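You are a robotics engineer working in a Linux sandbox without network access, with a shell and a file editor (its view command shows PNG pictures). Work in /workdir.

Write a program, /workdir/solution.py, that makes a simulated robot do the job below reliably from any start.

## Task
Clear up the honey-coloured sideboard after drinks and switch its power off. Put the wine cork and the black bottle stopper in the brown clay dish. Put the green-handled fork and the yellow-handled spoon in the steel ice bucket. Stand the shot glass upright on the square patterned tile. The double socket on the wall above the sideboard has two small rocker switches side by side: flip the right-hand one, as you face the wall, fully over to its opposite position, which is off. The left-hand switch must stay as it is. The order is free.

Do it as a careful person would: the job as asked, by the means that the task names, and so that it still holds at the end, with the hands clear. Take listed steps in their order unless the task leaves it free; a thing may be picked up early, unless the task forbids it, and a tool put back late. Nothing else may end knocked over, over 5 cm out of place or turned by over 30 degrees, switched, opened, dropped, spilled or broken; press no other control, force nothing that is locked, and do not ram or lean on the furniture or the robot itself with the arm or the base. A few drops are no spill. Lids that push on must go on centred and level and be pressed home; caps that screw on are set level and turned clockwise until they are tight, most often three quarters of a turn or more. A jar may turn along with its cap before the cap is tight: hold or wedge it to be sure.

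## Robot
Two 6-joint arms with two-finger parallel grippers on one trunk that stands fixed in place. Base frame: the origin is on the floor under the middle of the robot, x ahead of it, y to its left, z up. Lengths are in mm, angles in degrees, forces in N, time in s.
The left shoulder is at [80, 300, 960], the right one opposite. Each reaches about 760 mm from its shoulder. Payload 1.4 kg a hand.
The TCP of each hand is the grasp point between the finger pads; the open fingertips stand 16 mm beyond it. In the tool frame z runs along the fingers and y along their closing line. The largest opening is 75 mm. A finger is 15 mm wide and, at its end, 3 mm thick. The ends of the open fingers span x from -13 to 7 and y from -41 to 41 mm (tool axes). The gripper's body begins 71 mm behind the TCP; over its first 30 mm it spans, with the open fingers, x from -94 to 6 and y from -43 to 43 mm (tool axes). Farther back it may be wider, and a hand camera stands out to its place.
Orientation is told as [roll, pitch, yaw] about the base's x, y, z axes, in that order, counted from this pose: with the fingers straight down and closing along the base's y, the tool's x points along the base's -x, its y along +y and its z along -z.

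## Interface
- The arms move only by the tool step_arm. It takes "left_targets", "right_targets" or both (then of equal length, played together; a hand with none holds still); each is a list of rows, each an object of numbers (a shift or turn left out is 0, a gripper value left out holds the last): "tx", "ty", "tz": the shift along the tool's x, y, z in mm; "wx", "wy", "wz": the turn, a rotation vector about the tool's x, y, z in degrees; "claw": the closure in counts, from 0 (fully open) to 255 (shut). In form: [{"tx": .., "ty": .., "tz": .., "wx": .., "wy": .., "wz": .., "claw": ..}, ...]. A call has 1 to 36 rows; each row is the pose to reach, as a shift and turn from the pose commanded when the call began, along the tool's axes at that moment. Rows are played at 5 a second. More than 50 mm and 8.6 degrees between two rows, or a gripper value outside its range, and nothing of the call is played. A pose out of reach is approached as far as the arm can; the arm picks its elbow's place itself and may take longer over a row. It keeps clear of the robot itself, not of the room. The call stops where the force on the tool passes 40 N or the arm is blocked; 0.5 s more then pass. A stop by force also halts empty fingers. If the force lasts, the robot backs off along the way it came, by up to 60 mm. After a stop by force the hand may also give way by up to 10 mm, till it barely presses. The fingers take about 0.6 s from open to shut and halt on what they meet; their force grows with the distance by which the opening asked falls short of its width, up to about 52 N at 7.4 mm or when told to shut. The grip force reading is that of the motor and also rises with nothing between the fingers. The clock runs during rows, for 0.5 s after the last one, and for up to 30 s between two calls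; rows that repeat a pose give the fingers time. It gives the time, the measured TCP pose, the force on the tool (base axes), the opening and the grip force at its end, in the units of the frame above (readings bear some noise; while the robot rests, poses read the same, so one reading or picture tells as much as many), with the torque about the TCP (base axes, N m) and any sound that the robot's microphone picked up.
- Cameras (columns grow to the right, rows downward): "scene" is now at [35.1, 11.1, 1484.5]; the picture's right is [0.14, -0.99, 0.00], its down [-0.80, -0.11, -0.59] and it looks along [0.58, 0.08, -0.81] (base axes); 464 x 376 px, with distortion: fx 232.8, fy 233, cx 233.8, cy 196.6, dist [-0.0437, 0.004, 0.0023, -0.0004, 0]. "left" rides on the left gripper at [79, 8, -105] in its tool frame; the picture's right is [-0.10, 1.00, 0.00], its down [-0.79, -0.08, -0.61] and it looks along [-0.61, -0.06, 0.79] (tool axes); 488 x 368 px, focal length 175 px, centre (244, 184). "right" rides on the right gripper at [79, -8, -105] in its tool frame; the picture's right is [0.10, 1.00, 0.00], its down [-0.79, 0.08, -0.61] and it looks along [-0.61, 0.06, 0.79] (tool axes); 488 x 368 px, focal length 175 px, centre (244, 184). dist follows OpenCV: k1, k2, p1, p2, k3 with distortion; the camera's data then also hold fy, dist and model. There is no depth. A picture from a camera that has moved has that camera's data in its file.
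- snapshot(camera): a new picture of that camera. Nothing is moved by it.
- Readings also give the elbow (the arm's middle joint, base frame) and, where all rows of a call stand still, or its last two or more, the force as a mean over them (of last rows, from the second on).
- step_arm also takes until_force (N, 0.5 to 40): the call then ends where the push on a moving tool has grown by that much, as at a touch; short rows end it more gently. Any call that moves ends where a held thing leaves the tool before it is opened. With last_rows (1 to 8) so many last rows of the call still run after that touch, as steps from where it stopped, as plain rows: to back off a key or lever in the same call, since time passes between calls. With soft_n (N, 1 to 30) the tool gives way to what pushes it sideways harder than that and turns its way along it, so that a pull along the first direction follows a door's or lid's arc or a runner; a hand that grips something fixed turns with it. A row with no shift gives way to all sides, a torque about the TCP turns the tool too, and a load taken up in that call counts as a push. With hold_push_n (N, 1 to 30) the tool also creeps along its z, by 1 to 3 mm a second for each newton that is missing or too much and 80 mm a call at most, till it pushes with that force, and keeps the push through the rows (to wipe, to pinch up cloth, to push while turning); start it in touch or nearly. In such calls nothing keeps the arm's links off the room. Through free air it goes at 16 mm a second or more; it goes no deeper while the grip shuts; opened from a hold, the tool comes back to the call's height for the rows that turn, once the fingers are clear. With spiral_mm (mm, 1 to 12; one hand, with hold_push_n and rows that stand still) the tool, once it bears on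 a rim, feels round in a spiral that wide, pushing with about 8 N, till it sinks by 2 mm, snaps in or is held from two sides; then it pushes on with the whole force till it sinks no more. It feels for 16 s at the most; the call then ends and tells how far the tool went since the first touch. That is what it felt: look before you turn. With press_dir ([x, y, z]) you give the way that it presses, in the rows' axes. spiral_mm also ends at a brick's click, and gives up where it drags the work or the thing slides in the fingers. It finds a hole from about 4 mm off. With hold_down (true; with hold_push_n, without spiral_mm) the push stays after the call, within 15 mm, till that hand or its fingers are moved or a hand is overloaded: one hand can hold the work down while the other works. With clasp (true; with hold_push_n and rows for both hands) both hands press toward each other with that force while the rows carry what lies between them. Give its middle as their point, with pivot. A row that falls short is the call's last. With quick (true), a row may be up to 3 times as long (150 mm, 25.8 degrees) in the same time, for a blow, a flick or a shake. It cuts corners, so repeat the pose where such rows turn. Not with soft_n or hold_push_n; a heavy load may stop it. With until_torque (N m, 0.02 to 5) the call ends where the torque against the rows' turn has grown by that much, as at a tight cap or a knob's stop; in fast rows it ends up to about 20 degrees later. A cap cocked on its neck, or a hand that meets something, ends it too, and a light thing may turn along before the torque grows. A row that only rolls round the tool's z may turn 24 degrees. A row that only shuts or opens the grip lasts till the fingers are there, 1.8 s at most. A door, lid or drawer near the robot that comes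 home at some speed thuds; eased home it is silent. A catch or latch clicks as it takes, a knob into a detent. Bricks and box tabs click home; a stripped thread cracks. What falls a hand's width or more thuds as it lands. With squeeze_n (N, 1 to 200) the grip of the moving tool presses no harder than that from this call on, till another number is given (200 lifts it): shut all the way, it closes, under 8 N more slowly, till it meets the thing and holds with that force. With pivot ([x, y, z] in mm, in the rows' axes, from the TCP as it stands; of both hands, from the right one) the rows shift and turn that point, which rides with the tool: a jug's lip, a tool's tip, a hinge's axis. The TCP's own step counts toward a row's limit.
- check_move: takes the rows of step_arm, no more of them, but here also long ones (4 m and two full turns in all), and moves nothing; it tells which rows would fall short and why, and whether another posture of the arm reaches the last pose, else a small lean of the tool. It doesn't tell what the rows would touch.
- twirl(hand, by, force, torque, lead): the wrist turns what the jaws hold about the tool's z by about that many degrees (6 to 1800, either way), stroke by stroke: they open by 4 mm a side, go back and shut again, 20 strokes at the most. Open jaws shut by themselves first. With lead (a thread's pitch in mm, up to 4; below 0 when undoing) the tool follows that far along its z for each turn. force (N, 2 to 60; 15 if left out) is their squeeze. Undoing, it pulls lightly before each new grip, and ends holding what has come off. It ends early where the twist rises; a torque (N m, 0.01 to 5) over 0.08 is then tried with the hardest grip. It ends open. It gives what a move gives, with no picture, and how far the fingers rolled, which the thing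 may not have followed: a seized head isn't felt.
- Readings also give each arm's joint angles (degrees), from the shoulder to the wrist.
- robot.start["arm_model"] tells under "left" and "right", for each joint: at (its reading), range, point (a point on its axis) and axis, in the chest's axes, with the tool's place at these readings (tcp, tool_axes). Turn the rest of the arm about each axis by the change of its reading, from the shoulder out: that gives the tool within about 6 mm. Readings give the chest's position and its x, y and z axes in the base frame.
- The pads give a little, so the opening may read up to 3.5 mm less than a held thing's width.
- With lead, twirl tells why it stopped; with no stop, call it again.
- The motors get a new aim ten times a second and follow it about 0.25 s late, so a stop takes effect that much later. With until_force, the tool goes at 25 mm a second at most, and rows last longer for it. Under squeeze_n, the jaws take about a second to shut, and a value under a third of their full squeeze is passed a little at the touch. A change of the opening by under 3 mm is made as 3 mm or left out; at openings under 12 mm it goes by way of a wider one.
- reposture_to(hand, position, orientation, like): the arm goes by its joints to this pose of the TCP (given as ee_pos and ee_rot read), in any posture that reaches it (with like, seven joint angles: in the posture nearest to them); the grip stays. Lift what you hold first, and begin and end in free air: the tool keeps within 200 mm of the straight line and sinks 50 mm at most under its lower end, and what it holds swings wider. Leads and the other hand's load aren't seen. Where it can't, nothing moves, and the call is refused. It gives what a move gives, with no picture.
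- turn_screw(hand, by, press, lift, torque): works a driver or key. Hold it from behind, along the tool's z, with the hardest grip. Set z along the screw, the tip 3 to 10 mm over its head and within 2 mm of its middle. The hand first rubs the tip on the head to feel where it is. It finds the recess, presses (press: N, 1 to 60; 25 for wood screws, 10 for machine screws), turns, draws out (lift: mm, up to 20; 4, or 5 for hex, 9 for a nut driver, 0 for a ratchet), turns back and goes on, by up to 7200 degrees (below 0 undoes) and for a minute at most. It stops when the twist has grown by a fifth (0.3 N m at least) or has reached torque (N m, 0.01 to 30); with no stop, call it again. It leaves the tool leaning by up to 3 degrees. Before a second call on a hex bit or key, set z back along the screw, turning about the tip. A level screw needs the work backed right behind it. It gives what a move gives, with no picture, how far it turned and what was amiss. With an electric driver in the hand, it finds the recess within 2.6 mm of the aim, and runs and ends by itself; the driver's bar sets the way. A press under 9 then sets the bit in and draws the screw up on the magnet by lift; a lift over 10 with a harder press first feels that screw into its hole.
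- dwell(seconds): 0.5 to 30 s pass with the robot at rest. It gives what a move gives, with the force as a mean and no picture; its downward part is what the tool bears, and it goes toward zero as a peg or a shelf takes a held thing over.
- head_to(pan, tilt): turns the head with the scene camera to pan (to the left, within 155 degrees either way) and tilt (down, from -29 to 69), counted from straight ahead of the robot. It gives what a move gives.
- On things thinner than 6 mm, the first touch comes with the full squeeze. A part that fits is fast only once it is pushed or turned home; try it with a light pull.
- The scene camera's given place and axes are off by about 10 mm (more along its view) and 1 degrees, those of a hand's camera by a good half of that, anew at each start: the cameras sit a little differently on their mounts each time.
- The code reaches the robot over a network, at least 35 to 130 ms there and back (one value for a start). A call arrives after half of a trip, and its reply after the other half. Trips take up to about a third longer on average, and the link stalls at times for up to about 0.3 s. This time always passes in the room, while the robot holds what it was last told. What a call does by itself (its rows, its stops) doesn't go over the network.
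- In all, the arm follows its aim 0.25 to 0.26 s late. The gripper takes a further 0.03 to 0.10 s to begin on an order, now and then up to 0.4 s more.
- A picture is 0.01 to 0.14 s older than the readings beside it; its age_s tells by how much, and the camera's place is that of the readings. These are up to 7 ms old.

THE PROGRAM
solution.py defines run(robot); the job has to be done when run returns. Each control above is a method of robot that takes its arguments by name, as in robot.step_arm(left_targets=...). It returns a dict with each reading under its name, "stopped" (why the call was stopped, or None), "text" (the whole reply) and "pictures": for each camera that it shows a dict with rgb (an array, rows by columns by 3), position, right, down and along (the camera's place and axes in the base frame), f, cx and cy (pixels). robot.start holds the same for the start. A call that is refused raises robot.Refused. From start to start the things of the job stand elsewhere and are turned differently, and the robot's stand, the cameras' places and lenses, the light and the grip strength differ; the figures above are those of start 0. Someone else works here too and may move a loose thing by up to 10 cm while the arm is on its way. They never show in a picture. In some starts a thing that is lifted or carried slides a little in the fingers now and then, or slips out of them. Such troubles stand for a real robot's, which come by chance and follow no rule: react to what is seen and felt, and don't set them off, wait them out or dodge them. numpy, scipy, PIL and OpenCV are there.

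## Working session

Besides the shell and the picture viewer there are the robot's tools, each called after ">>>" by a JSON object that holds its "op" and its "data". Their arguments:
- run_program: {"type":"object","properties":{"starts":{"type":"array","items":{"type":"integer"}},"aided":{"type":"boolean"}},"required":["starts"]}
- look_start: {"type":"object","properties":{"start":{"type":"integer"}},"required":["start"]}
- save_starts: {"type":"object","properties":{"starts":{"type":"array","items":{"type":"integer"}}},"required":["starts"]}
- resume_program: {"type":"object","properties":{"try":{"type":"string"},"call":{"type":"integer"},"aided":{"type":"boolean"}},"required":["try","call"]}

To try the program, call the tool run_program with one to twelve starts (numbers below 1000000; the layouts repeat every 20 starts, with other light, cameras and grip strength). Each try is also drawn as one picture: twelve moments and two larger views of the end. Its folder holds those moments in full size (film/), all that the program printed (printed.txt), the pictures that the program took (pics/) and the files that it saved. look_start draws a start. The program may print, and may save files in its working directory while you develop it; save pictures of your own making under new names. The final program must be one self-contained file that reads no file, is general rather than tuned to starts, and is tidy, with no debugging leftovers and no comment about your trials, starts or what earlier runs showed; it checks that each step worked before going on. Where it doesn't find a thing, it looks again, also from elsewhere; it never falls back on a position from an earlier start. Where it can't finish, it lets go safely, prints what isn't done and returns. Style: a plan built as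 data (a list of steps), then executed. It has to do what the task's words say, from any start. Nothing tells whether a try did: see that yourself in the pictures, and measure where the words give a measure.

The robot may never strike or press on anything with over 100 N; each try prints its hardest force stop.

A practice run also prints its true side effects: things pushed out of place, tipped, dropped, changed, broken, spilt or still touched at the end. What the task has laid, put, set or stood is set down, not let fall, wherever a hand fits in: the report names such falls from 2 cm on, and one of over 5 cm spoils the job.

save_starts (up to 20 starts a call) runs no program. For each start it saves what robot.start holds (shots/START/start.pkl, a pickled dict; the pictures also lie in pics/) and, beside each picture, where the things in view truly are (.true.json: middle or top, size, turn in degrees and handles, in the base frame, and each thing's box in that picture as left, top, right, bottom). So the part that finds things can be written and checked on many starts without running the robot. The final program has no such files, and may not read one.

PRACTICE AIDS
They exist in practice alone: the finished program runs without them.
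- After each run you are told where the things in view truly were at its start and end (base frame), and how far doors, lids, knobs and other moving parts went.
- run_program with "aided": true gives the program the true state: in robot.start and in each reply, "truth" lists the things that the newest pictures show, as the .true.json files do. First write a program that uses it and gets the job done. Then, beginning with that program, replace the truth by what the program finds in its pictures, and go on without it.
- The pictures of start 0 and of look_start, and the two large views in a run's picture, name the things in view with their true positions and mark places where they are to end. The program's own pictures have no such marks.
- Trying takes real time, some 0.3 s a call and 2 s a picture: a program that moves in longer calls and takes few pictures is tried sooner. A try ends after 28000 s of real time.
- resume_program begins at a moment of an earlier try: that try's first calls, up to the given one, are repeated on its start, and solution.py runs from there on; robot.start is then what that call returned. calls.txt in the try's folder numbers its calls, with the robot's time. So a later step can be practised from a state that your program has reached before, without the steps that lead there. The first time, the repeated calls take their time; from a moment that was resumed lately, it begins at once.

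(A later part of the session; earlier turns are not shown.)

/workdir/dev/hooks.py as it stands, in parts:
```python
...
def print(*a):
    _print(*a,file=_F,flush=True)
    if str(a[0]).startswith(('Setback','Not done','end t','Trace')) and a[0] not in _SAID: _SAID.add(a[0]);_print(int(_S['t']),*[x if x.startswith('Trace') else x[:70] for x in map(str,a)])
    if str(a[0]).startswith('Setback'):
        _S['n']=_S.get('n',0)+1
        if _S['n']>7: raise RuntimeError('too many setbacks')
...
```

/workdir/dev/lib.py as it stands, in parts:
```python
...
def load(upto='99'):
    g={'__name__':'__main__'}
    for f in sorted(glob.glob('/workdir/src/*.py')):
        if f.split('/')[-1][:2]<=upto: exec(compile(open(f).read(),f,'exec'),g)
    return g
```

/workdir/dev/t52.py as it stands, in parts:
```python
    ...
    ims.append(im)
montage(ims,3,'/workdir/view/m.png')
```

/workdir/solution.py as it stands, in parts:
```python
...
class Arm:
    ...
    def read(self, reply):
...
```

>>> {"op": "run_program", "data": {"starts": [1000,1001,1002,1003,1004,1005,1006,1007,1008,1009]}}

```text
start 1000: the program ran to its end; ended at 431 s after 230 calls; force stops 0; side effects: none; picture: runs/027_start1000/film.png
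truly, at the start (base frame, mm): wine cork middle [500.0, -142.0, 774.0], turned 0.0 degrees; clay cazuela middle [640.0, -102.0, 780.0], turned 0.0 degrees; bottle stopper middle [480.0, -20.0, 783.0], turned 131.0 degrees; tapas fork middle [423.0, 53.0, 767.0], turned 88.0 degrees; ice bucket middle [638.0, 91.0, 822.0], turned 9.0 degrees; coffee spoon middle [480.0, 128.0, 767.0], turned 90.0 degrees; shot glass middle [491.0, 235.0, 791.0], turned -105.0 degrees; tile coaster middle [626.0, 269.0, 767.0], turned -10.0 degrees; fourth socket switch middle [779.0, -115.0, 1067.0], turned to 7.0 degrees (shut -7.0, open 7.0); third socket switch middle [779.0, -85.0, 1067.0], turned to -7.0 degrees (shut -7.0, open 7.0); green table protector middle [526.0, 433.0, 761.0], turned 0.0 degrees; bar drawer middle [508.0, 480.0, 623.0], slid to 0.0 (shut 0.0, open 291.0); picnic drawer middle [508.0, 70.0, 623.0], slid to 0.0 (shut 0.0, open 291.0); red painted cup middle [645.0, 558.0, 813.0], turned 0.0 degrees; ceramic globe lantern middle [575.0, 663.0, 868.0], turned 0.0 degrees
truly, at the end (base frame, mm): wine cork middle [641.0, -78.0, 780.0], turned 47.0 degrees; clay cazuela middle [640.0, -102.0, 780.0], turned 0.0 degrees; bottle stopper middle [636.0, -128.0, 789.0], turned 117.0 degrees; tapas fork middle [659.0, 83.0, 831.0], turned 170.0 degrees; ice bucket middle [638.0, 91.0, 822.0], turned 9.0 degrees; coffee spoon middle [644.0, 99.0, 820.0], turned -175.0 degrees; shot glass middle [621.0, 269.0, 799.0], turned -95.0 degrees; tile coaster middle [626.0, 269.0, 767.0], turned -10.0 degrees; fourth socket switch middle [779.0, -115.0, 1067.0], turned to -7.0 degrees (shut -7.0, open 7.0); third socket switch middle [779.0, -85.0, 1067.0], turned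 to -7.0 degrees (shut -7.0, open 7.0); citronella candle middle [428.0, 703.0, 816.0], turned 0.0 degrees
truly, parts that move: fourth socket switch turns from -7 (shut) to 7 (open) degrees: 7 at the start, -7 to 7 on the way, -7 at the end; third socket switch turns from -7 (shut) to 7 (open) degrees: -7 at the start, -7 to -7 on the way, -7 at the end; bar drawer slides from 0 (shut) to 291 (open) mm: 0 at the start, 0 to 0 on the way, 0 at the end; picnic drawer slides from 0 (shut) to 291 (open) mm: 0 at the start, 0 to 0 on the way, 0 at the end; picnic cupboard bolt slides from 0 (shut) to 24 (open) mm: 0 at the start, 0 to 0 on the way, 0 at the end

start 1001: the program ran to its end; ended at 463 s after 234 calls; force stops 1, the hardest at 40 N; side effects: none; picture: runs/027_start1001/film.png
truly, at the start (base frame, mm): wine cork middle [500.0, -120.0, 774.0], turned 0.0 degrees; clay cazuela middle [640.0, -80.0, 780.0], turned 0.0 degrees; bottle stopper middle [500.0, -30.0, 783.0], turned 0.0 degrees; tapas fork middle [460.0, 60.0, 767.0], turned 90.0 degrees; ice bucket middle [620.0, 120.0, 822.0], turned 0.0 degrees; coffee spoon middle [480.0, 150.0, 767.0], turned 90.0 degrees; shot glass middle [480.0, 240.0, 791.0], turned 0.0 degrees; tile coaster middle [600.0, 290.0, 767.0], turned 0.0 degrees; fourth socket switch middle [779.0, -215.0, 1067.0], turned to 7.0 degrees (shut -7.0, open 7.0); third socket switch middle [779.0, -185.0, 1067.0], turned to -7.0 degrees (shut -7.0, open 7.0); green table protector middle [526.0, 455.0, 761.0], turned 0.0 degrees; bar drawer middle [508.0, 380.0, 623.0], slid to 0.0 (shut 0.0, open 291.0); red painted cup middle [645.0, 580.0, 813.0], turned 0.0 degrees; picnic drawer middle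 [508.0, -30.0, 623.0], slid to 0.0 (shut 0.0, open 291.0); ceramic globe lantern middle [575.0, 685.0, 868.0], turned 0.0 degrees
truly, at the end (base frame, mm): wine cork middle [622.0, -56.0, 780.0], turned -18.0 degrees; clay cazuela middle [640.0, -80.0, 780.0], turned 0.0 degrees; bottle stopper middle [639.0, -105.0, 789.0], turned -29.0 degrees; tapas fork middle [645.0, 121.0, 832.0], turned -174.0 degrees; ice bucket middle [620.0, 120.0, 822.0], turned 0.0 degrees; coffee spoon middle [627.0, 107.0, 822.0], turned 177.0 degrees; shot glass middle [600.0, 291.0, 799.0], turned 1.0 degrees; tile coaster middle [600.0, 290.0, 767.0], turned 0.0 degrees; fourth socket switch middle [779.0, -215.0, 1067.0], turned to -7.0 degrees (shut -7.0, open 7.0); third socket switch middle [779.0, -185.0, 1067.0], turned to -7.0 degrees (shut -7.0, open 7.0); citronella candle middle [428.0, 725.0, 816.0], turned 0.0 degrees
truly, parts that move: fourth socket switch turns from -7 (shut) to 7 (open) degrees: 7 at the start, -7 to 7 on the way, -7 at the end; third socket switch turns from -7 (shut) to 7 (open) degrees: -7 at the start, -7 to -7 on the way, -7 at the end; bar drawer slides from 0 (shut) to 291 (open) mm: 0 at the start, 0 to 0 on the way, 0 at the end; picnic drawer slides from 0 (shut) to 291 (open) mm: 0 at the start, 0 to 0 on the way, 0 at the end; picnic cupboard bolt slides from 0 (shut) to 24 (open) mm: 0 at the start, 0 to 0 on the way, 0 at the end; bar cupboard bolt slides from 0 (shut) to 24 (open) mm: 0 at the start, 0 to 0 on the way, 0 at the end
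Setback: the right arm stopped: stopped in row 3 (right hand): the force on the tool passed its limit at 40 N (the readings are from after the stop); the commanded pose is now the measured one

start 1002: the program ran to its end; ended at 652 s after 326 calls; force stops 0; side effects: none; picture: runs/027_start1002/film.png
truly, at the start (base frame, mm): wine cork middle [500.0, -314.0, 774.0], turned 0.0 degrees; clay cazuela middle [640.0, -274.0, 780.0], turned 0.0 degrees; bottle stopper middle [526.0, -215.0, 783.0], turned -168.0 degrees; tapas fork middle [431.0, -112.0, 767.0], turned -82.0 degrees; ice bucket middle [627.0, -58.0, 822.0], turned -71.0 degrees; coffee spoon middle [462.0, -2.0, 767.0], turned -9.0 degrees; shot glass middle [476.0, 67.0, 791.0], turned -177.0 degrees; tile coaster middle [532.0, 203.0, 767.0], turned 92.0 degrees; green table protector middle [526.0, 261.0, 761.0], turned 0.0 degrees; citronella candle middle [428.0, 531.0, 816.0], turned 0.0 degrees; ceramic globe lantern middle [575.0, 491.0, 868.0], turned 0.0 degrees; red painted cup middle [645.0, 386.0, 813.0], turned 0.0 degrees; bar drawer middle [508.0, 330.0, 623.0], slid to 0.0 (shut 0.0, open 291.0); copper wine rack middle [555.0, 678.0, 945.0], turned 18.0 degrees; crianza wine bottle middle [532.0, 671.0, 948.0], turned 23.0 degrees; reserva wine bottle middle [532.0, 671.0, 1038.0], turned 20.0 degrees
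truly, at the end (base frame, mm): wine cork middle [638.0, -249.0, 780.0], turned 0.0 degrees; clay cazuela middle [640.0, -274.0, 780.0], turned 0.0 degrees; bottle stopper middle [639.0, -300.0, 789.0], turned -138.0 degrees; tapas fork middle [637.0, -49.0, 828.0], turned -159.0 degrees; ice bucket middle [627.0, -58.0, 822.0], turned -71.0 degrees; coffee spoon middle [656.0, -67.0, 830.0], turned -161.0 degrees; shot glass middle [536.0, 205.0, 799.0], turned -166.0 degrees; tile coaster middle [532.0, 203.0, 767.0], turned 93.0 degrees; citronella candle middle [428.0, 531.0, 816.0], turned 0.0 degrees; ceramic globe lantern middle [575.0, 491.0, 868.0], turned 0.0 degrees; copper wine rack middle [555.0, 678.0, 945.0], turned 18.0 degrees; reserva wine bottle middle [532.0, 671.0, 1039.0], turned 19.0 degrees; crianza wine bottle middle [532.0, 671.0, 949.0], turned 21.0 degrees
truly, parts that move: bar drawer slides from 0 (shut) to 291 (open) mm: 0 at the start, 0 to 0 on the way, 0 at the end; picnic drawer slides from 0 (shut) to 291 (open) mm: 0 at the start, 0 to 0 on the way, 0 at the end; fourth socket switch turns from -7 (shut) to 7 (open) degrees: 7 at the start, -7 to 7 on the way, -7 at the end; third socket switch turns from -7 (shut) to 7 (open) degrees: -7 at the start, -7 to -7 on the way, -7 at the end; picnic cupboard bolt slides from 0 (shut) to 24 (open) mm: 0 at the start, 0 to 0 on the way, 0 at the end; bar cupboard bolt slides from 0 (shut) to 24 (open) mm: 0 at the start, 0 to 0 on the way, 0 at the end
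Setback: the left arm stopped: stopped in row 6 (left hand): the held thing left the tool; the commanded pose is now the measured one
Setback: the right arm stopped: stopped in row 10 (right hand): the held thing left the tool; the commanded pose is now the measured one

start 1003: the program ran to its end; ended at 587 s after 284 calls; force stops 0; side effects: none; picture: runs/027_start1003/film.png
truly, at the start (base frame, mm): wine cork middle [506.0, -89.0, 774.0], turned -22.0 degrees; clay cazuela middle [627.0, -109.0, 780.0], turned 87.0 degrees; bottle stopper middle [423.0, -158.0, 783.0], turned 20.0 degrees; tapas fork middle [446.0, -15.0, 767.0], turned 5.0 degrees; ice bucket middle [638.0, 66.0, 822.0], turned 84.0 degrees; coffee spoon middle [454.0, 97.0, 767.0], turned -130.0 degrees; shot glass middle [501.0, 223.0, 791.0], turned -48.0 degrees; tile coaster middle [616.0, 237.0, 767.0], turned 94.0 degrees; fourth socket switch middle [779.0, -315.0, 1067.0], turned to 7.0 degrees (shut -7.0, open 7.0); third socket switch middle [779.0, -285.0, 1067.0], turned to -7.0 degrees (shut -7.0, open 7.0); green table protector middle [526.0, 417.0, 761.0], turned 0.0 degrees; bar drawer middle [508.0, 280.0, 623.0], slid to 0.0 (shut 0.0, open 291.0); picnic drawer middle [508.0, -130.0, 623.0], slid to 0.0 (shut 0.0, open 291.0); red painted cup middle [645.0, 542.0, 813.0], turned 0.0 degrees; ceramic globe lantern middle [575.0, 647.0, 868.0], turned 0.0 degrees; citronella candle middle [428.0, 687.0, 816.0], turned 0.0 degrees
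truly, at the end (base frame, mm): wine cork middle [628.0, -81.0, 780.0], turned 0.0 degrees; clay cazuela middle [627.0, -109.0, 780.0], turned 87.0 degrees; bottle stopper middle [624.0, -135.0, 789.0], turned 5.0 degrees; tapas fork middle [643.0, 60.0, 825.0], turned 164.0 degrees; ice bucket middle [637.0, 67.0, 822.0], turned 84.0 degrees; coffee spoon middle [648.0, 76.0, 827.0], turned 159.0 degrees; shot glass middle [611.0, 239.0, 799.0], turned -22.0 degrees; tile coaster middle [616.0, 237.0, 767.0], turned 94.0 degrees; fourth socket switch middle [779.0, -315.0, 1067.0], turned to -7.0 degrees (shut -7.0, open 7.0); third socket switch middle [779.0, -285.0, 1067.0], turned to -7.0 degrees (shut -7.0, open 7.0); citronella candle middle [428.0, 687.0, 816.0], turned 0.0 degrees
truly, parts that move: fourth socket switch turns from -7 (shut) to 7 (open) degrees: 7 at the start, -7 to 7 on the way, -7 at the end; third socket switch turns from -7 (shut) to 7 (open) degrees: -7 at the start, -7 to -7 on the way, -7 at the end; bar drawer slides from 0 (shut) to 291 (open) mm: 0 at the start, 0 to 0 on the way, 0 at the end; picnic drawer slides from 0 (shut) to 291 (open) mm: 0 at the start, 0 to 0 on the way, 0 at the end; picnic cupboard bolt slides from 0 (shut) to 24 (open) mm: 0 at the start, 0 to 0 on the way, 0 at the end; bar cupboard bolt slides from 0 (shut) to 24 (open) mm: 0 at the start, 0 to 0 on the way, 0 at the end

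start 1004: the program ran to its end; ended at 569 s after 273 calls; force stops 0; side effects: none; picture: runs/027_start1004/film.png
truly, at the start (base frame, mm): wine cork middle [435.0, -136.0, 774.0], turned -38.0 degrees; clay cazuela middle [579.0, -117.0, 780.0], turned -92.0 degrees; bottle stopper middle [374.0, -136.0, 783.0], turned 158.0 degrees; tapas fork middle [365.0, -41.0, 767.0], turned -176.0 degrees; ice bucket middle [570.0, 28.0, 822.0], turned 0.0 degrees; coffee spoon middle [421.0, 119.0, 767.0], turned 74.0 degrees; shot glass middle [391.0, 229.0, 791.0], turned -131.0 degrees; tile coaster middle [581.0, 163.0, 767.0], turned -116.0 degrees; third socket switch middle [729.0, -235.0, 1067.0], turned to -7.0 degrees (shut -7.0, open 7.0); green table protector middle [476.0, 363.0, 761.0], turned 0.0 degrees; bar drawer middle [458.0, 330.0, 623.0], slid to 0.0 (shut 0.0, open 291.0); red painted cup middle [595.0, 488.0, 813.0], turned 0.0 degrees; ceramic globe lantern middle [525.0, 593.0, 868.0], turned 0.0 degrees; picnic drawer middle [458.0, -80.0, 623.0], slid to 0.0 (shut 0.0, open 291.0)
truly, at the end (base frame, mm): wine cork middle [560.0, -98.0, 780.0], turned 0.0 degrees; clay cazuela middle [579.0, -117.0, 780.0], turned -92.0 degrees; bottle stopper middle [579.0, -142.0, 789.0], turned 97.0 degrees; tapas fork middle [574.0, 35.0, 825.0], turned -150.0 degrees; ice bucket middle [570.0, 28.0, 822.0], turned 0.0 degrees; coffee spoon middle [596.0, 14.0, 829.0], turned -162.0 degrees; shot glass middle [578.0, 164.0, 799.0], turned -144.0 degrees; tile coaster middle [581.0, 163.0, 767.0], turned -116.0 degrees; fourth socket switch middle [729.0, -265.0, 1067.0], turned to -7.0 degrees (shut -7.0, open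 7.0); third socket switch middle [729.0, -235.0, 1067.0], turned to -7.0 degrees (shut -7.0, open 7.0); citronella candle middle [378.0, 633.0, 816.0], turned 0.0 degrees; ceramic globe lantern middle [525.0, 593.0, 868.0], turned 0.0 degrees; green table protector middle [476.0, 363.0, 761.0], turned 0.0 degrees; copper wine rack middle [505.0, 780.0, 945.0], turned 18.0 degrees
truly, parts that move: third socket switch turns from -7 (shut) to 7 (open) degrees: -7 at the start, -7 to -7 on the way, -7 at the end; bar drawer slides from 0 (shut) to 291 (open) mm: 0 at the start, 0 to 0 on the way, 0 at the end; picnic drawer slides from 0 (shut) to 291 (open) mm: 0 at the start, 0 to 0 on the way, 0 at the end; fourth socket switch turns from -7 (shut) to 7 (open) degrees: 7 at the start, -7 to 7 on the way, -7 at the end; picnic cupboard bolt slides from 0 (shut) to 24 (open) mm: 0 at the start, 0 to 0 on the way, 0 at the end; bar cupboard bolt slides from 0 (shut) to 24 (open) mm: 0 at the start, 0 to 0 on the way, 0 at the end
Setback: the fork has moved

start 1005: the program ran to its end; ended at 516 s after 257 calls; force stops 0; side effects: none; picture: runs/027_start1005/film.png
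truly, at the start (base frame, mm): wine cork middle [517.0, -139.0, 774.0], turned 122.0 degrees; clay cazuela middle [640.0, -130.0, 780.0], turned 0.0 degrees; bottle stopper middle [523.0, -62.0, 783.0], turned 54.0 degrees; tapas fork middle [460.0, 10.0, 767.0], turned 90.0 degrees; ice bucket middle [583.0, 89.0, 822.0], turned -88.0 degrees; coffee spoon middle [480.0, 100.0, 767.0], turned 90.0 degrees; shot glass middle [494.0, 289.0, 791.0], turned 118.0 degrees; tile coaster middle [632.0, 271.0, 767.0], turned -68.0 degrees; fourth socket switch middle [829.0, -265.0, 1067.0], turned to 7.0 degrees (shut -7.0, open 7.0); third socket switch middle [829.0, -235.0, 1067.0], turned to -7.0 degrees (shut -7.0, open 7.0); green table protector middle [526.0, 405.0, 761.0], turned 0.0 degrees; bar drawer middle [558.0, 330.0, 623.0], slid to 0.0 (shut 0.0, open 291.0); red painted cup middle [645.0, 530.0, 813.0], turned 0.0 degrees; picnic drawer middle [558.0, -80.0, 623.0], slid to 0.0 (shut 0.0, open 291.0); ceramic globe lantern middle [575.0, 635.0, 868.0], turned 0.0 degrees
truly, at the end (base frame, mm): wine cork middle [641.0, -157.0, 780.0], turned -135.0 degrees; clay cazuela middle [640.0, -130.0, 780.0], turned 0.0 degrees; bottle stopper middle [641.0, -105.0, 789.0], turned 54.0 degrees; tapas fork middle [598.0, 83.0, 829.0], turned 177.0 degrees; ice bucket middle [582.0, 90.0, 822.0], turned -87.0 degrees; coffee spoon middle [591.0, 98.0, 821.0], turned 177.0 degrees; shot glass middle [626.0, 272.0, 799.0], turned 117.0 degrees; tile coaster middle [632.0, 271.0, 767.0], turned -68.0 degrees; fourth socket switch middle [829.0, -265.0, 1067.0], turned to -7.0 degrees (shut -7.0, open 7.0); third socket switch middle [829.0, -235.0, 1067.0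], turned to -7.0 degrees (shut -7.0, open 7.0); citronella candle middle [428.0, 675.0, 816.0], turned 0.0 degrees
truly, parts that move: fourth socket switch turns from -7 (shut) to 7 (open) degrees: 7 at the start, -7 to 7 on the way, -7 at the end; third socket switch turns from -7 (shut) to 7 (open) degrees: -7 at the start, -7 to -7 on the way, -7 at the end; bar drawer slides from 0 (shut) to 291 (open) mm: 0 at the start, 0 to 0 on the way, 0 at the end; picnic drawer slides from 0 (shut) to 291 (open) mm: 0 at the start, 0 to 0 on the way, 0 at the end; picnic cupboard bolt slides from 0 (shut) to 24 (open) mm: 0 at the start, 0 to 0 on the way, 0 at the end; bar cupboard bolt slides from 0 (shut) to 24 (open) mm: 0 at the start, 0 to 0 on the way, 0 at the end

start 1006: the program ran to its end; ended at 641 s after 300 calls; force stops 0; side effects: none; picture: runs/027_start1006/film.png
truly, at the start (base frame, mm): wine cork middle [411.0, -260.0, 774.0], turned 155.0 degrees; clay cazuela middle [631.0, -273.0, 780.0], turned 168.0 degrees; bottle stopper middle [481.0, -277.0, 783.0], turned -29.0 degrees; tapas fork middle [463.0, -143.0, 767.0], turned 34.0 degrees; ice bucket middle [637.0, -62.0, 822.0], turned 164.0 degrees; coffee spoon middle [463.0, -56.0, 767.0], turned -170.0 degrees; shot glass middle [493.0, 102.0, 791.0], turned -8.0 degrees; tile coaster middle [612.0, 95.0, 767.0], turned 158.0 degrees; green table protector middle [526.0, 219.0, 761.0], turned 0.0 degrees; citronella candle middle [428.0, 489.0, 816.0], turned 0.0 degrees; ceramic globe lantern middle [575.0, 449.0, 868.0], turned 0.0 degrees; red painted cup middle [645.0, 344.0, 813.0], turned 0.0 degrees; bar drawer middle [508.0, 280.0, 623.0], slid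 to 0.0 (shut 0.0, open 291.0); picnic drawer middle [508.0, -130.0, 623.0], slid to 0.0 (shut 0.0, open 291.0); copper wine rack middle [555.0, 636.0, 945.0], turned 18.0 degrees; garnacha wine bottle middle [532.0, 629.0, 858.0], turned 24.0 degrees
truly, at the end (base frame, mm): wine cork middle [633.0, -300.0, 780.0], turned -165.0 degrees; clay cazuela middle [631.0, -273.0, 780.0], turned 168.0 degrees; bottle stopper middle [629.0, -248.0, 789.0], turned -28.0 degrees; tapas fork middle [645.0, -60.0, 824.0], turned -161.0 degrees; ice bucket middle [638.0, -61.0, 822.0], turned 164.0 degrees; coffee spoon middle [661.0, -31.0, 833.0], turned 169.0 degrees; shot glass middle [610.0, 98.0, 799.0], turned 9.0 degrees; tile coaster middle [612.0, 95.0, 767.0], turned 158.0 degrees; citronella candle middle [428.0, 489.0, 816.0], turned 0.0 degrees; copper wine rack middle [555.0, 636.0, 945.0], turned 18.0 degrees; reserva wine bottle middle [532.0, 629.0, 1039.0], turned 19.0 degrees; crianza wine bottle middle [532.0, 629.0, 949.0], turned 20.0 degrees
truly, parts that move: bar drawer slides from 0 (shut) to 291 (open) mm: 0 at the start, 0 to 0 on the way, 0 at the end; picnic drawer slides from 0 (shut) to 291 (open) mm: 0 at the start, 0 to 0 on the way, 0 at the end; fourth socket switch turns from -7 (shut) to 7 (open) degrees: 7 at the start, -7 to 7 on the way, -7 at the end; third socket switch turns from -7 (shut) to 7 (open) degrees: -7 at the start, -7 to -7 on the way, -7 at the end; picnic cupboard bolt slides from 0 (shut) to 24 (open) mm: 0 at the start, 0 to 0 on the way, 0 at the end; bar cupboard bolt slides from 0 (shut) to 24 (open) mm: 0 at the start, 0 to 0 on the way, 0 at the end
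Setback: the right arm stopped: stopped in row 6 (right hand): the held thing left the tool; the commanded pose is now the measured one

start 1007: the program ran to its end; ended at 429 s after 230 calls; force stops 0; side effects: none; picture: runs/027_start1007/film.png
truly, at the start (base frame, mm): wine cork middle [361.0, 229.0, 774.0], turned 170.0 degrees; clay cazuela middle [574.0, 274.0, 780.0], turned -98.0 degrees; bottle stopper middle [419.0, 208.0, 783.0], turned -168.0 degrees; tapas fork middle [365.0, 342.0, 767.0], turned -111.0 degrees; ice bucket middle [570.0, 432.0, 822.0], turned 0.0 degrees; coffee spoon middle [430.0, 462.0, 767.0], turned 90.0 degrees; shot glass middle [359.0, 512.0, 791.0], turned -36.0 degrees; tile coaster middle [545.0, 566.0, 767.0], turned -64.0 degrees; picnic drawer middle [458.0, 220.0, 623.0], slid to 0.0 (shut 0.0, open 291.0); bar drawer middle [458.0, 630.0, 623.0], slid to 0.0 (shut 0.0, open 291.0)
truly, at the end (base frame, mm): wine cork middle [571.0, 298.0, 780.0], turned 179.0 degrees; clay cazuela middle [574.0, 274.0, 780.0], turned -98.0 degrees; bottle stopper middle [576.0, 249.0, 789.0], turned -152.0 degrees; tapas fork middle [579.0, 428.0, 825.0], turned -165.0 degrees; ice bucket middle [570.0, 432.0, 822.0], turned 0.0 degrees; coffee spoon middle [584.0, 452.0, 826.0], turned -178.0 degrees; shot glass middle [541.0, 564.0, 799.0], turned -82.0 degrees; tile coaster middle [545.0, 566.0, 767.0], turned -64.0 degrees; fourth socket switch middle [729.0, 35.0, 1067.0], turned to -7.0 degrees (shut -7.0, open 7.0); third socket switch middle [729.0, 65.0, 1067.0], turned to -7.0 degrees (shut -7.0, open 7.0)
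truly, parts that move: picnic drawer slides from 0 (shut) to 291 (open) mm: 0 at the start, 0 to 0 on the way, 0 at the end; bar drawer slides from 0 (shut) to 291 (open) mm: 0 at the start, 0 to 0 on the way, 0 at the end; fourth socket switch turns from -7 (shut) to 7 (open) degrees: 7 at the start, -7 to 7 on the way, -7 at the end; third socket switch turns from -7 (shut) to 7 (open) degrees: -7 at the start, -7 to -7 on the way, -7 at the end; picnic cupboard bolt slides from 0 (shut) to 24 (open) mm: 0 at the start, 0 to 0 on the way, 0 at the end; bar cupboard bolt slides from 0 (shut) to 24 (open) mm: 0 at the start, 0 to 0 on the way, 0 at the end

start 1008: the program ran to its end; ended at 501 s after 261 calls; force stops 0; side effects: none; picture: runs/027_start1008/film.png
truly, at the start (base frame, mm): wine cork middle [550.0, -70.0, 774.0], turned 0.0 degrees; clay cazuela middle [690.0, -30.0, 780.0], turned 0.0 degrees; bottle stopper middle [550.0, 20.0, 783.0], turned 0.0 degrees; tapas fork middle [510.0, 110.0, 767.0], turned 90.0 degrees; ice bucket middle [670.0, 170.0, 822.0], turned 0.0 degrees; coffee spoon middle [530.0, 200.0, 767.0], turned 90.0 degrees; shot glass middle [530.0, 290.0, 791.0], turned 0.0 degrees; tile coaster middle [650.0, 340.0, 767.0], turned 0.0 degrees; green table protector middle [576.0, 505.0, 761.0], turned 0.0 degrees; bar drawer middle [558.0, 430.0, 623.0], slid to 0.0 (shut 0.0, open 291.0); picnic drawer middle [558.0, 20.0, 623.0], slid to 0.0 (shut 0.0, open 291.0)
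truly, at the end (base frame, mm): wine cork middle [708.0, -19.0, 780.0], turned 65.0 degrees; clay cazuela middle [690.0, -30.0, 780.0], turned 0.0 degrees; bottle stopper middle [674.0, -46.0, 789.0], turned -1.0 degrees; tapas fork middle [690.0, 169.0, 830.0], turned 180.0 degrees; ice bucket middle [670.0, 170.0, 822.0], turned 0.0 degrees; coffee spoon middle [674.0, 176.0, 825.0], turned -180.0 degrees; shot glass middle [646.0, 341.0, 799.0], turned 0.0 degrees; tile coaster middle [650.0, 340.0, 767.0], turned 0.0 degrees
truly, parts that move: bar drawer slides from 0 (shut) to 291 (open) mm: 0 at the start, 0 to 0 on the way, 0 at the end; picnic drawer slides from 0 (shut) to 291 (open) mm: 0 at the start, 0 to 0 on the way, 0 at the end; fourth socket switch turns from -7 (shut) to 7 (open) degrees: 7 at the start, -7 to 7 on the way, -7 at the end; third socket switch turns from -7 (shut) to 7 (open) degrees: -7 at the start, -7 to -7 on the way, -7 at the end; picnic cupboard bolt slides from 0 (shut) to 24 (open) mm: 0 at the start, 0 to 0 on the way, 0 at the end; bar cupboard bolt slides from 0 (shut) to 24 (open) mm: 0 at the start, 0 to 0 on the way, 0 at the end

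start 1009: the program ran to its end; ended at 577 s after 292 calls; force stops 0; side effects: none; picture: runs/027_start1009/film.png
truly, at the start (base frame, mm): wine cork middle [500.0, -220.0, 774.0], turned 0.0 degrees; clay cazuela middle [640.0, -180.0, 780.0], turned 0.0 degrees; bottle stopper middle [500.0, -130.0, 783.0], turned 0.0 degrees; tapas fork middle [460.0, -40.0, 767.0], turned 90.0 degrees; ice bucket middle [620.0, 20.0, 822.0], turned 0.0 degrees; coffee spoon middle [480.0, 50.0, 767.0], turned 90.0 degrees; shot glass middle [480.0, 140.0, 791.0], turned 0.0 degrees; tile coaster middle [600.0, 190.0, 767.0], turned 0.0 degrees; fourth socket switch middle [779.0, -315.0, 1067.0], turned to 7.0 degrees (shut -7.0, open 7.0); third socket switch middle [779.0, -285.0, 1067.0], turned to -7.0 degrees (shut -7.0, open 7.0); green table protector middle [526.0, 355.0, 761.0], turned 0.0 degrees; bar drawer middle [508.0, 280.0, 623.0], slid to 0.0 (shut 0.0, open 291.0); red painted cup middle [645.0, 480.0, 813.0], turned 0.0 degrees; picnic drawer middle [508.0, -130.0, 623.0], slid to 0.0 (shut 0.0, open 291.0); citronella candle middle [428.0, 625.0, 816.0], turned 0.0 degrees; ceramic globe lantern middle [575.0, 585.0, 868.0], turned 0.0 degrees
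truly, at the end (base frame, mm): wine cork middle [638.0, -155.0, 780.0], turned -1.0 degrees; clay cazuela middle [640.0, -180.0, 780.0], turned 0.0 degrees; bottle stopper middle [639.0, -208.0, 789.0], turned -1.0 degrees; tapas fork middle [638.0, 19.0, 829.0], turned 166.0 degrees; ice bucket middle [620.0, 20.0, 822.0], turned 0.0 degrees; coffee spoon middle [627.0, 5.0, 822.0], turned 170.0 degrees; shot glass middle [598.0, 192.0, 799.0], turned 14.0 degrees; tile coaster middle [600.0, 190.0, 767.0], turned 0.0 degrees; fourth socket switch middle [779.0, -315.0, 1067.0], turned to -7.0 degrees (shut -7.0, open 7.0); third socket switch middle [779.0, -285.0, 1067.0], turned to -7.0 degrees (shut -7.0, open 7.0); citronella candle middle [428.0, 625.0, 816.0], turned 0.0 degrees
truly, parts that move: fourth socket switch turns from -7 (shut) to 7 (open) degrees: 7 at the start, -7 to 7 on the way, -7 at the end; third socket switch turns from -7 (shut) to 7 (open) degrees: -7 at the start, -7 to -7 on the way, -7 at the end; bar drawer slides from 0 (shut) to 291 (open) mm: 0 at the start, 0 to 0 on the way, 0 at the end; picnic drawer slides from 0 (shut) to 291 (open) mm: 0 at the start, 0 to 0 on the way, 0 at the end; picnic cupboard bolt slides from 0 (shut) to 24 (open) mm: 0 at the start, 0 to 0 on the way, 0 at the end; bar cupboard bolt slides from 0 (shut) to 24 (open) mm: 0 at the start, 0 to 0 on the way, 0 at the end
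Setback: the left arm stopped: stopped in row 6 (left hand): the held thing left the tool; the commanded pose is now the measured one
Setback: the left arm stopped: stopped in row 6 (left hand): the held thing left the tool; the commanded pose is now the measured one
```

```bash
cd /workdir; ls runs/027_start1002/pics | tail -4; python3 - <<'E'
import cv2,glob,json,numpy as np
ims=[]
for s in range(1000,1010):
    f=sorted(glob.glob(f'/workdir/runs/027_start{s}/pics/*scene.png'))[-1];im=cv2.imread(f);j=json.load(open(f[:-4]+'.json'))
    h,w=im.shape[:2];c=im[int(j['cy'])-25:int(j['cy'])+50,int(j['cx'])-75:int(j['cx'])+85];c=cv2.resize(c,None,fx=2.2,fy=2.2,interpolation=cv2.INTER_CUBIC)
    cv2.putText(c,str(s),(3,160),0,.5,(0,0,255),1);ims.append(c)
ims+=[ims[0]*0]*2
cv2.imwrite('/workdir/view/m.png',np.vstack([np.hstack(ims[i:i+3]) for i in range(0,12,3)]))
E
for s in 1002 1006 1009; do echo == $s; grep -n -i "left the tool\|stopped" runs/027_start$s/calls.txt | cut -c1-160; done; head -5 runs/027_start1002/calls.txt | cut -c1-200
```

```text
363_right.json
363_right.png
367_scene.json
367_scene.png
== 1002
== 1006
== 1009
1 4.6 s step_arm
2 9.8 s step_arm
3 11.0 s head_to
4 11.1 s snapshot
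5 12.4 s head_to
```

View /workdir/view/m.png

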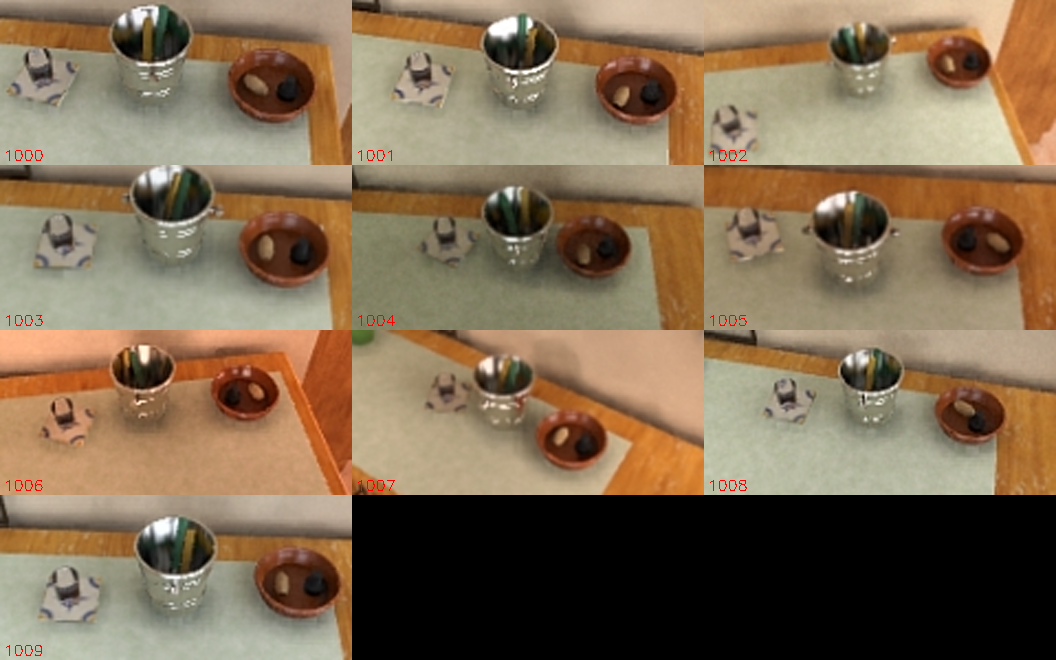

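```bash
cd /workdir; python3 - <<'E'
import cv2,glob,json,numpy as np
rows=[]
for s in (1002,1006,1009):
    F=sorted(glob.glob(f'/workdir/runs/027_start{s}/pics/*scene.png'));ims=[]
    for f in F[5:]:
        im=cv2.imread(f);j=json.load(open(f[:-4]+'.json'))
        c=im[int(j['cy'])-20:int(j['cy'])+85,int(j['cx'])-75:int(j['cx'])+85].copy()
        cv2.putText(c,f'{s}:'+f.split('/')[-1][:3],(2,100),0,.35,(255,0,0),1);ims.append(c)
    ims=(ims+[ims[0]*0]*14)[:14];rows+=[np.hstack(ims[:7]),np.hstack(ims[7:])]
cv2.imwrite('/workdir/view/m.png',cv2.resize(np.vstack(rows),None,fx=1.25,fy=1.25,interpolation=cv2.INTER_CUBIC))
E
```

```text
(no output)
```

View /workdir/view/m.png

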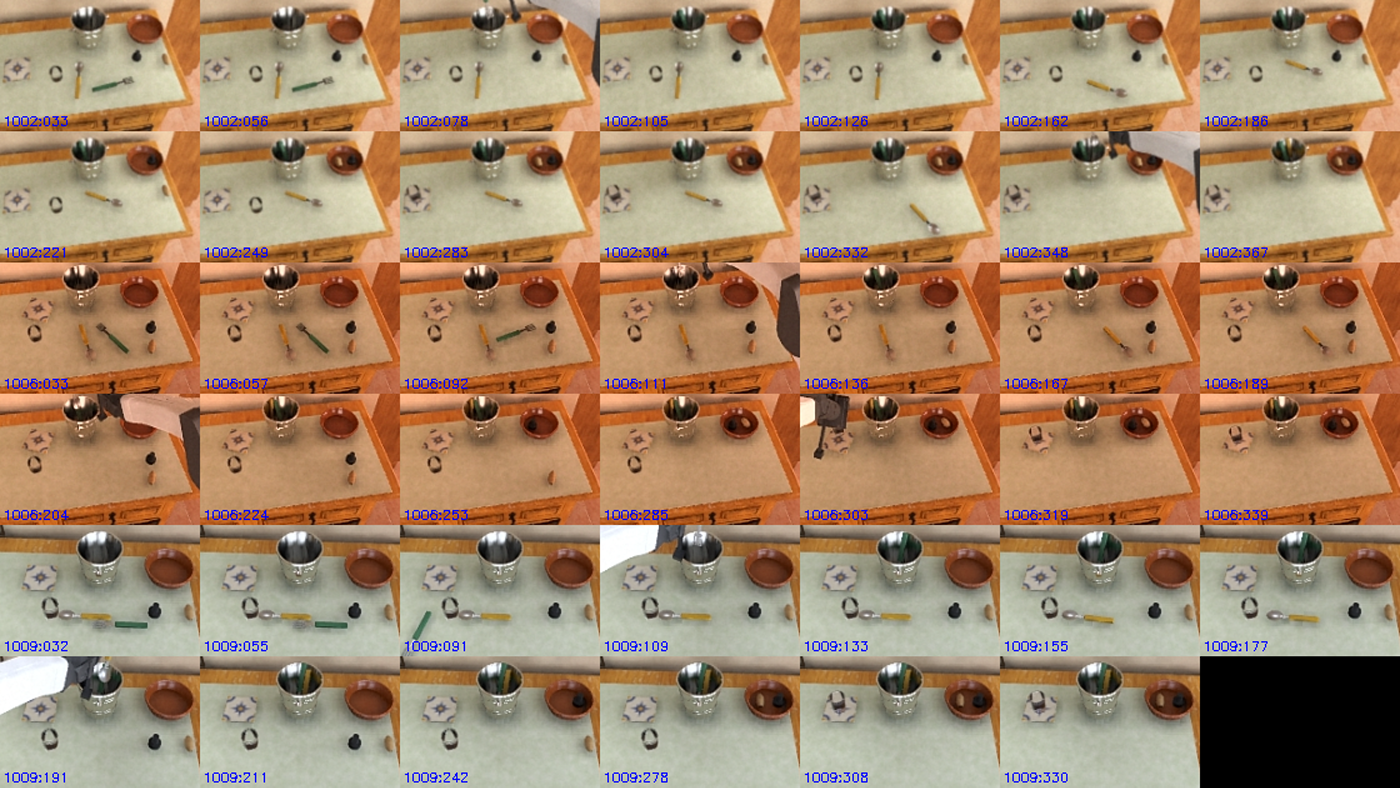

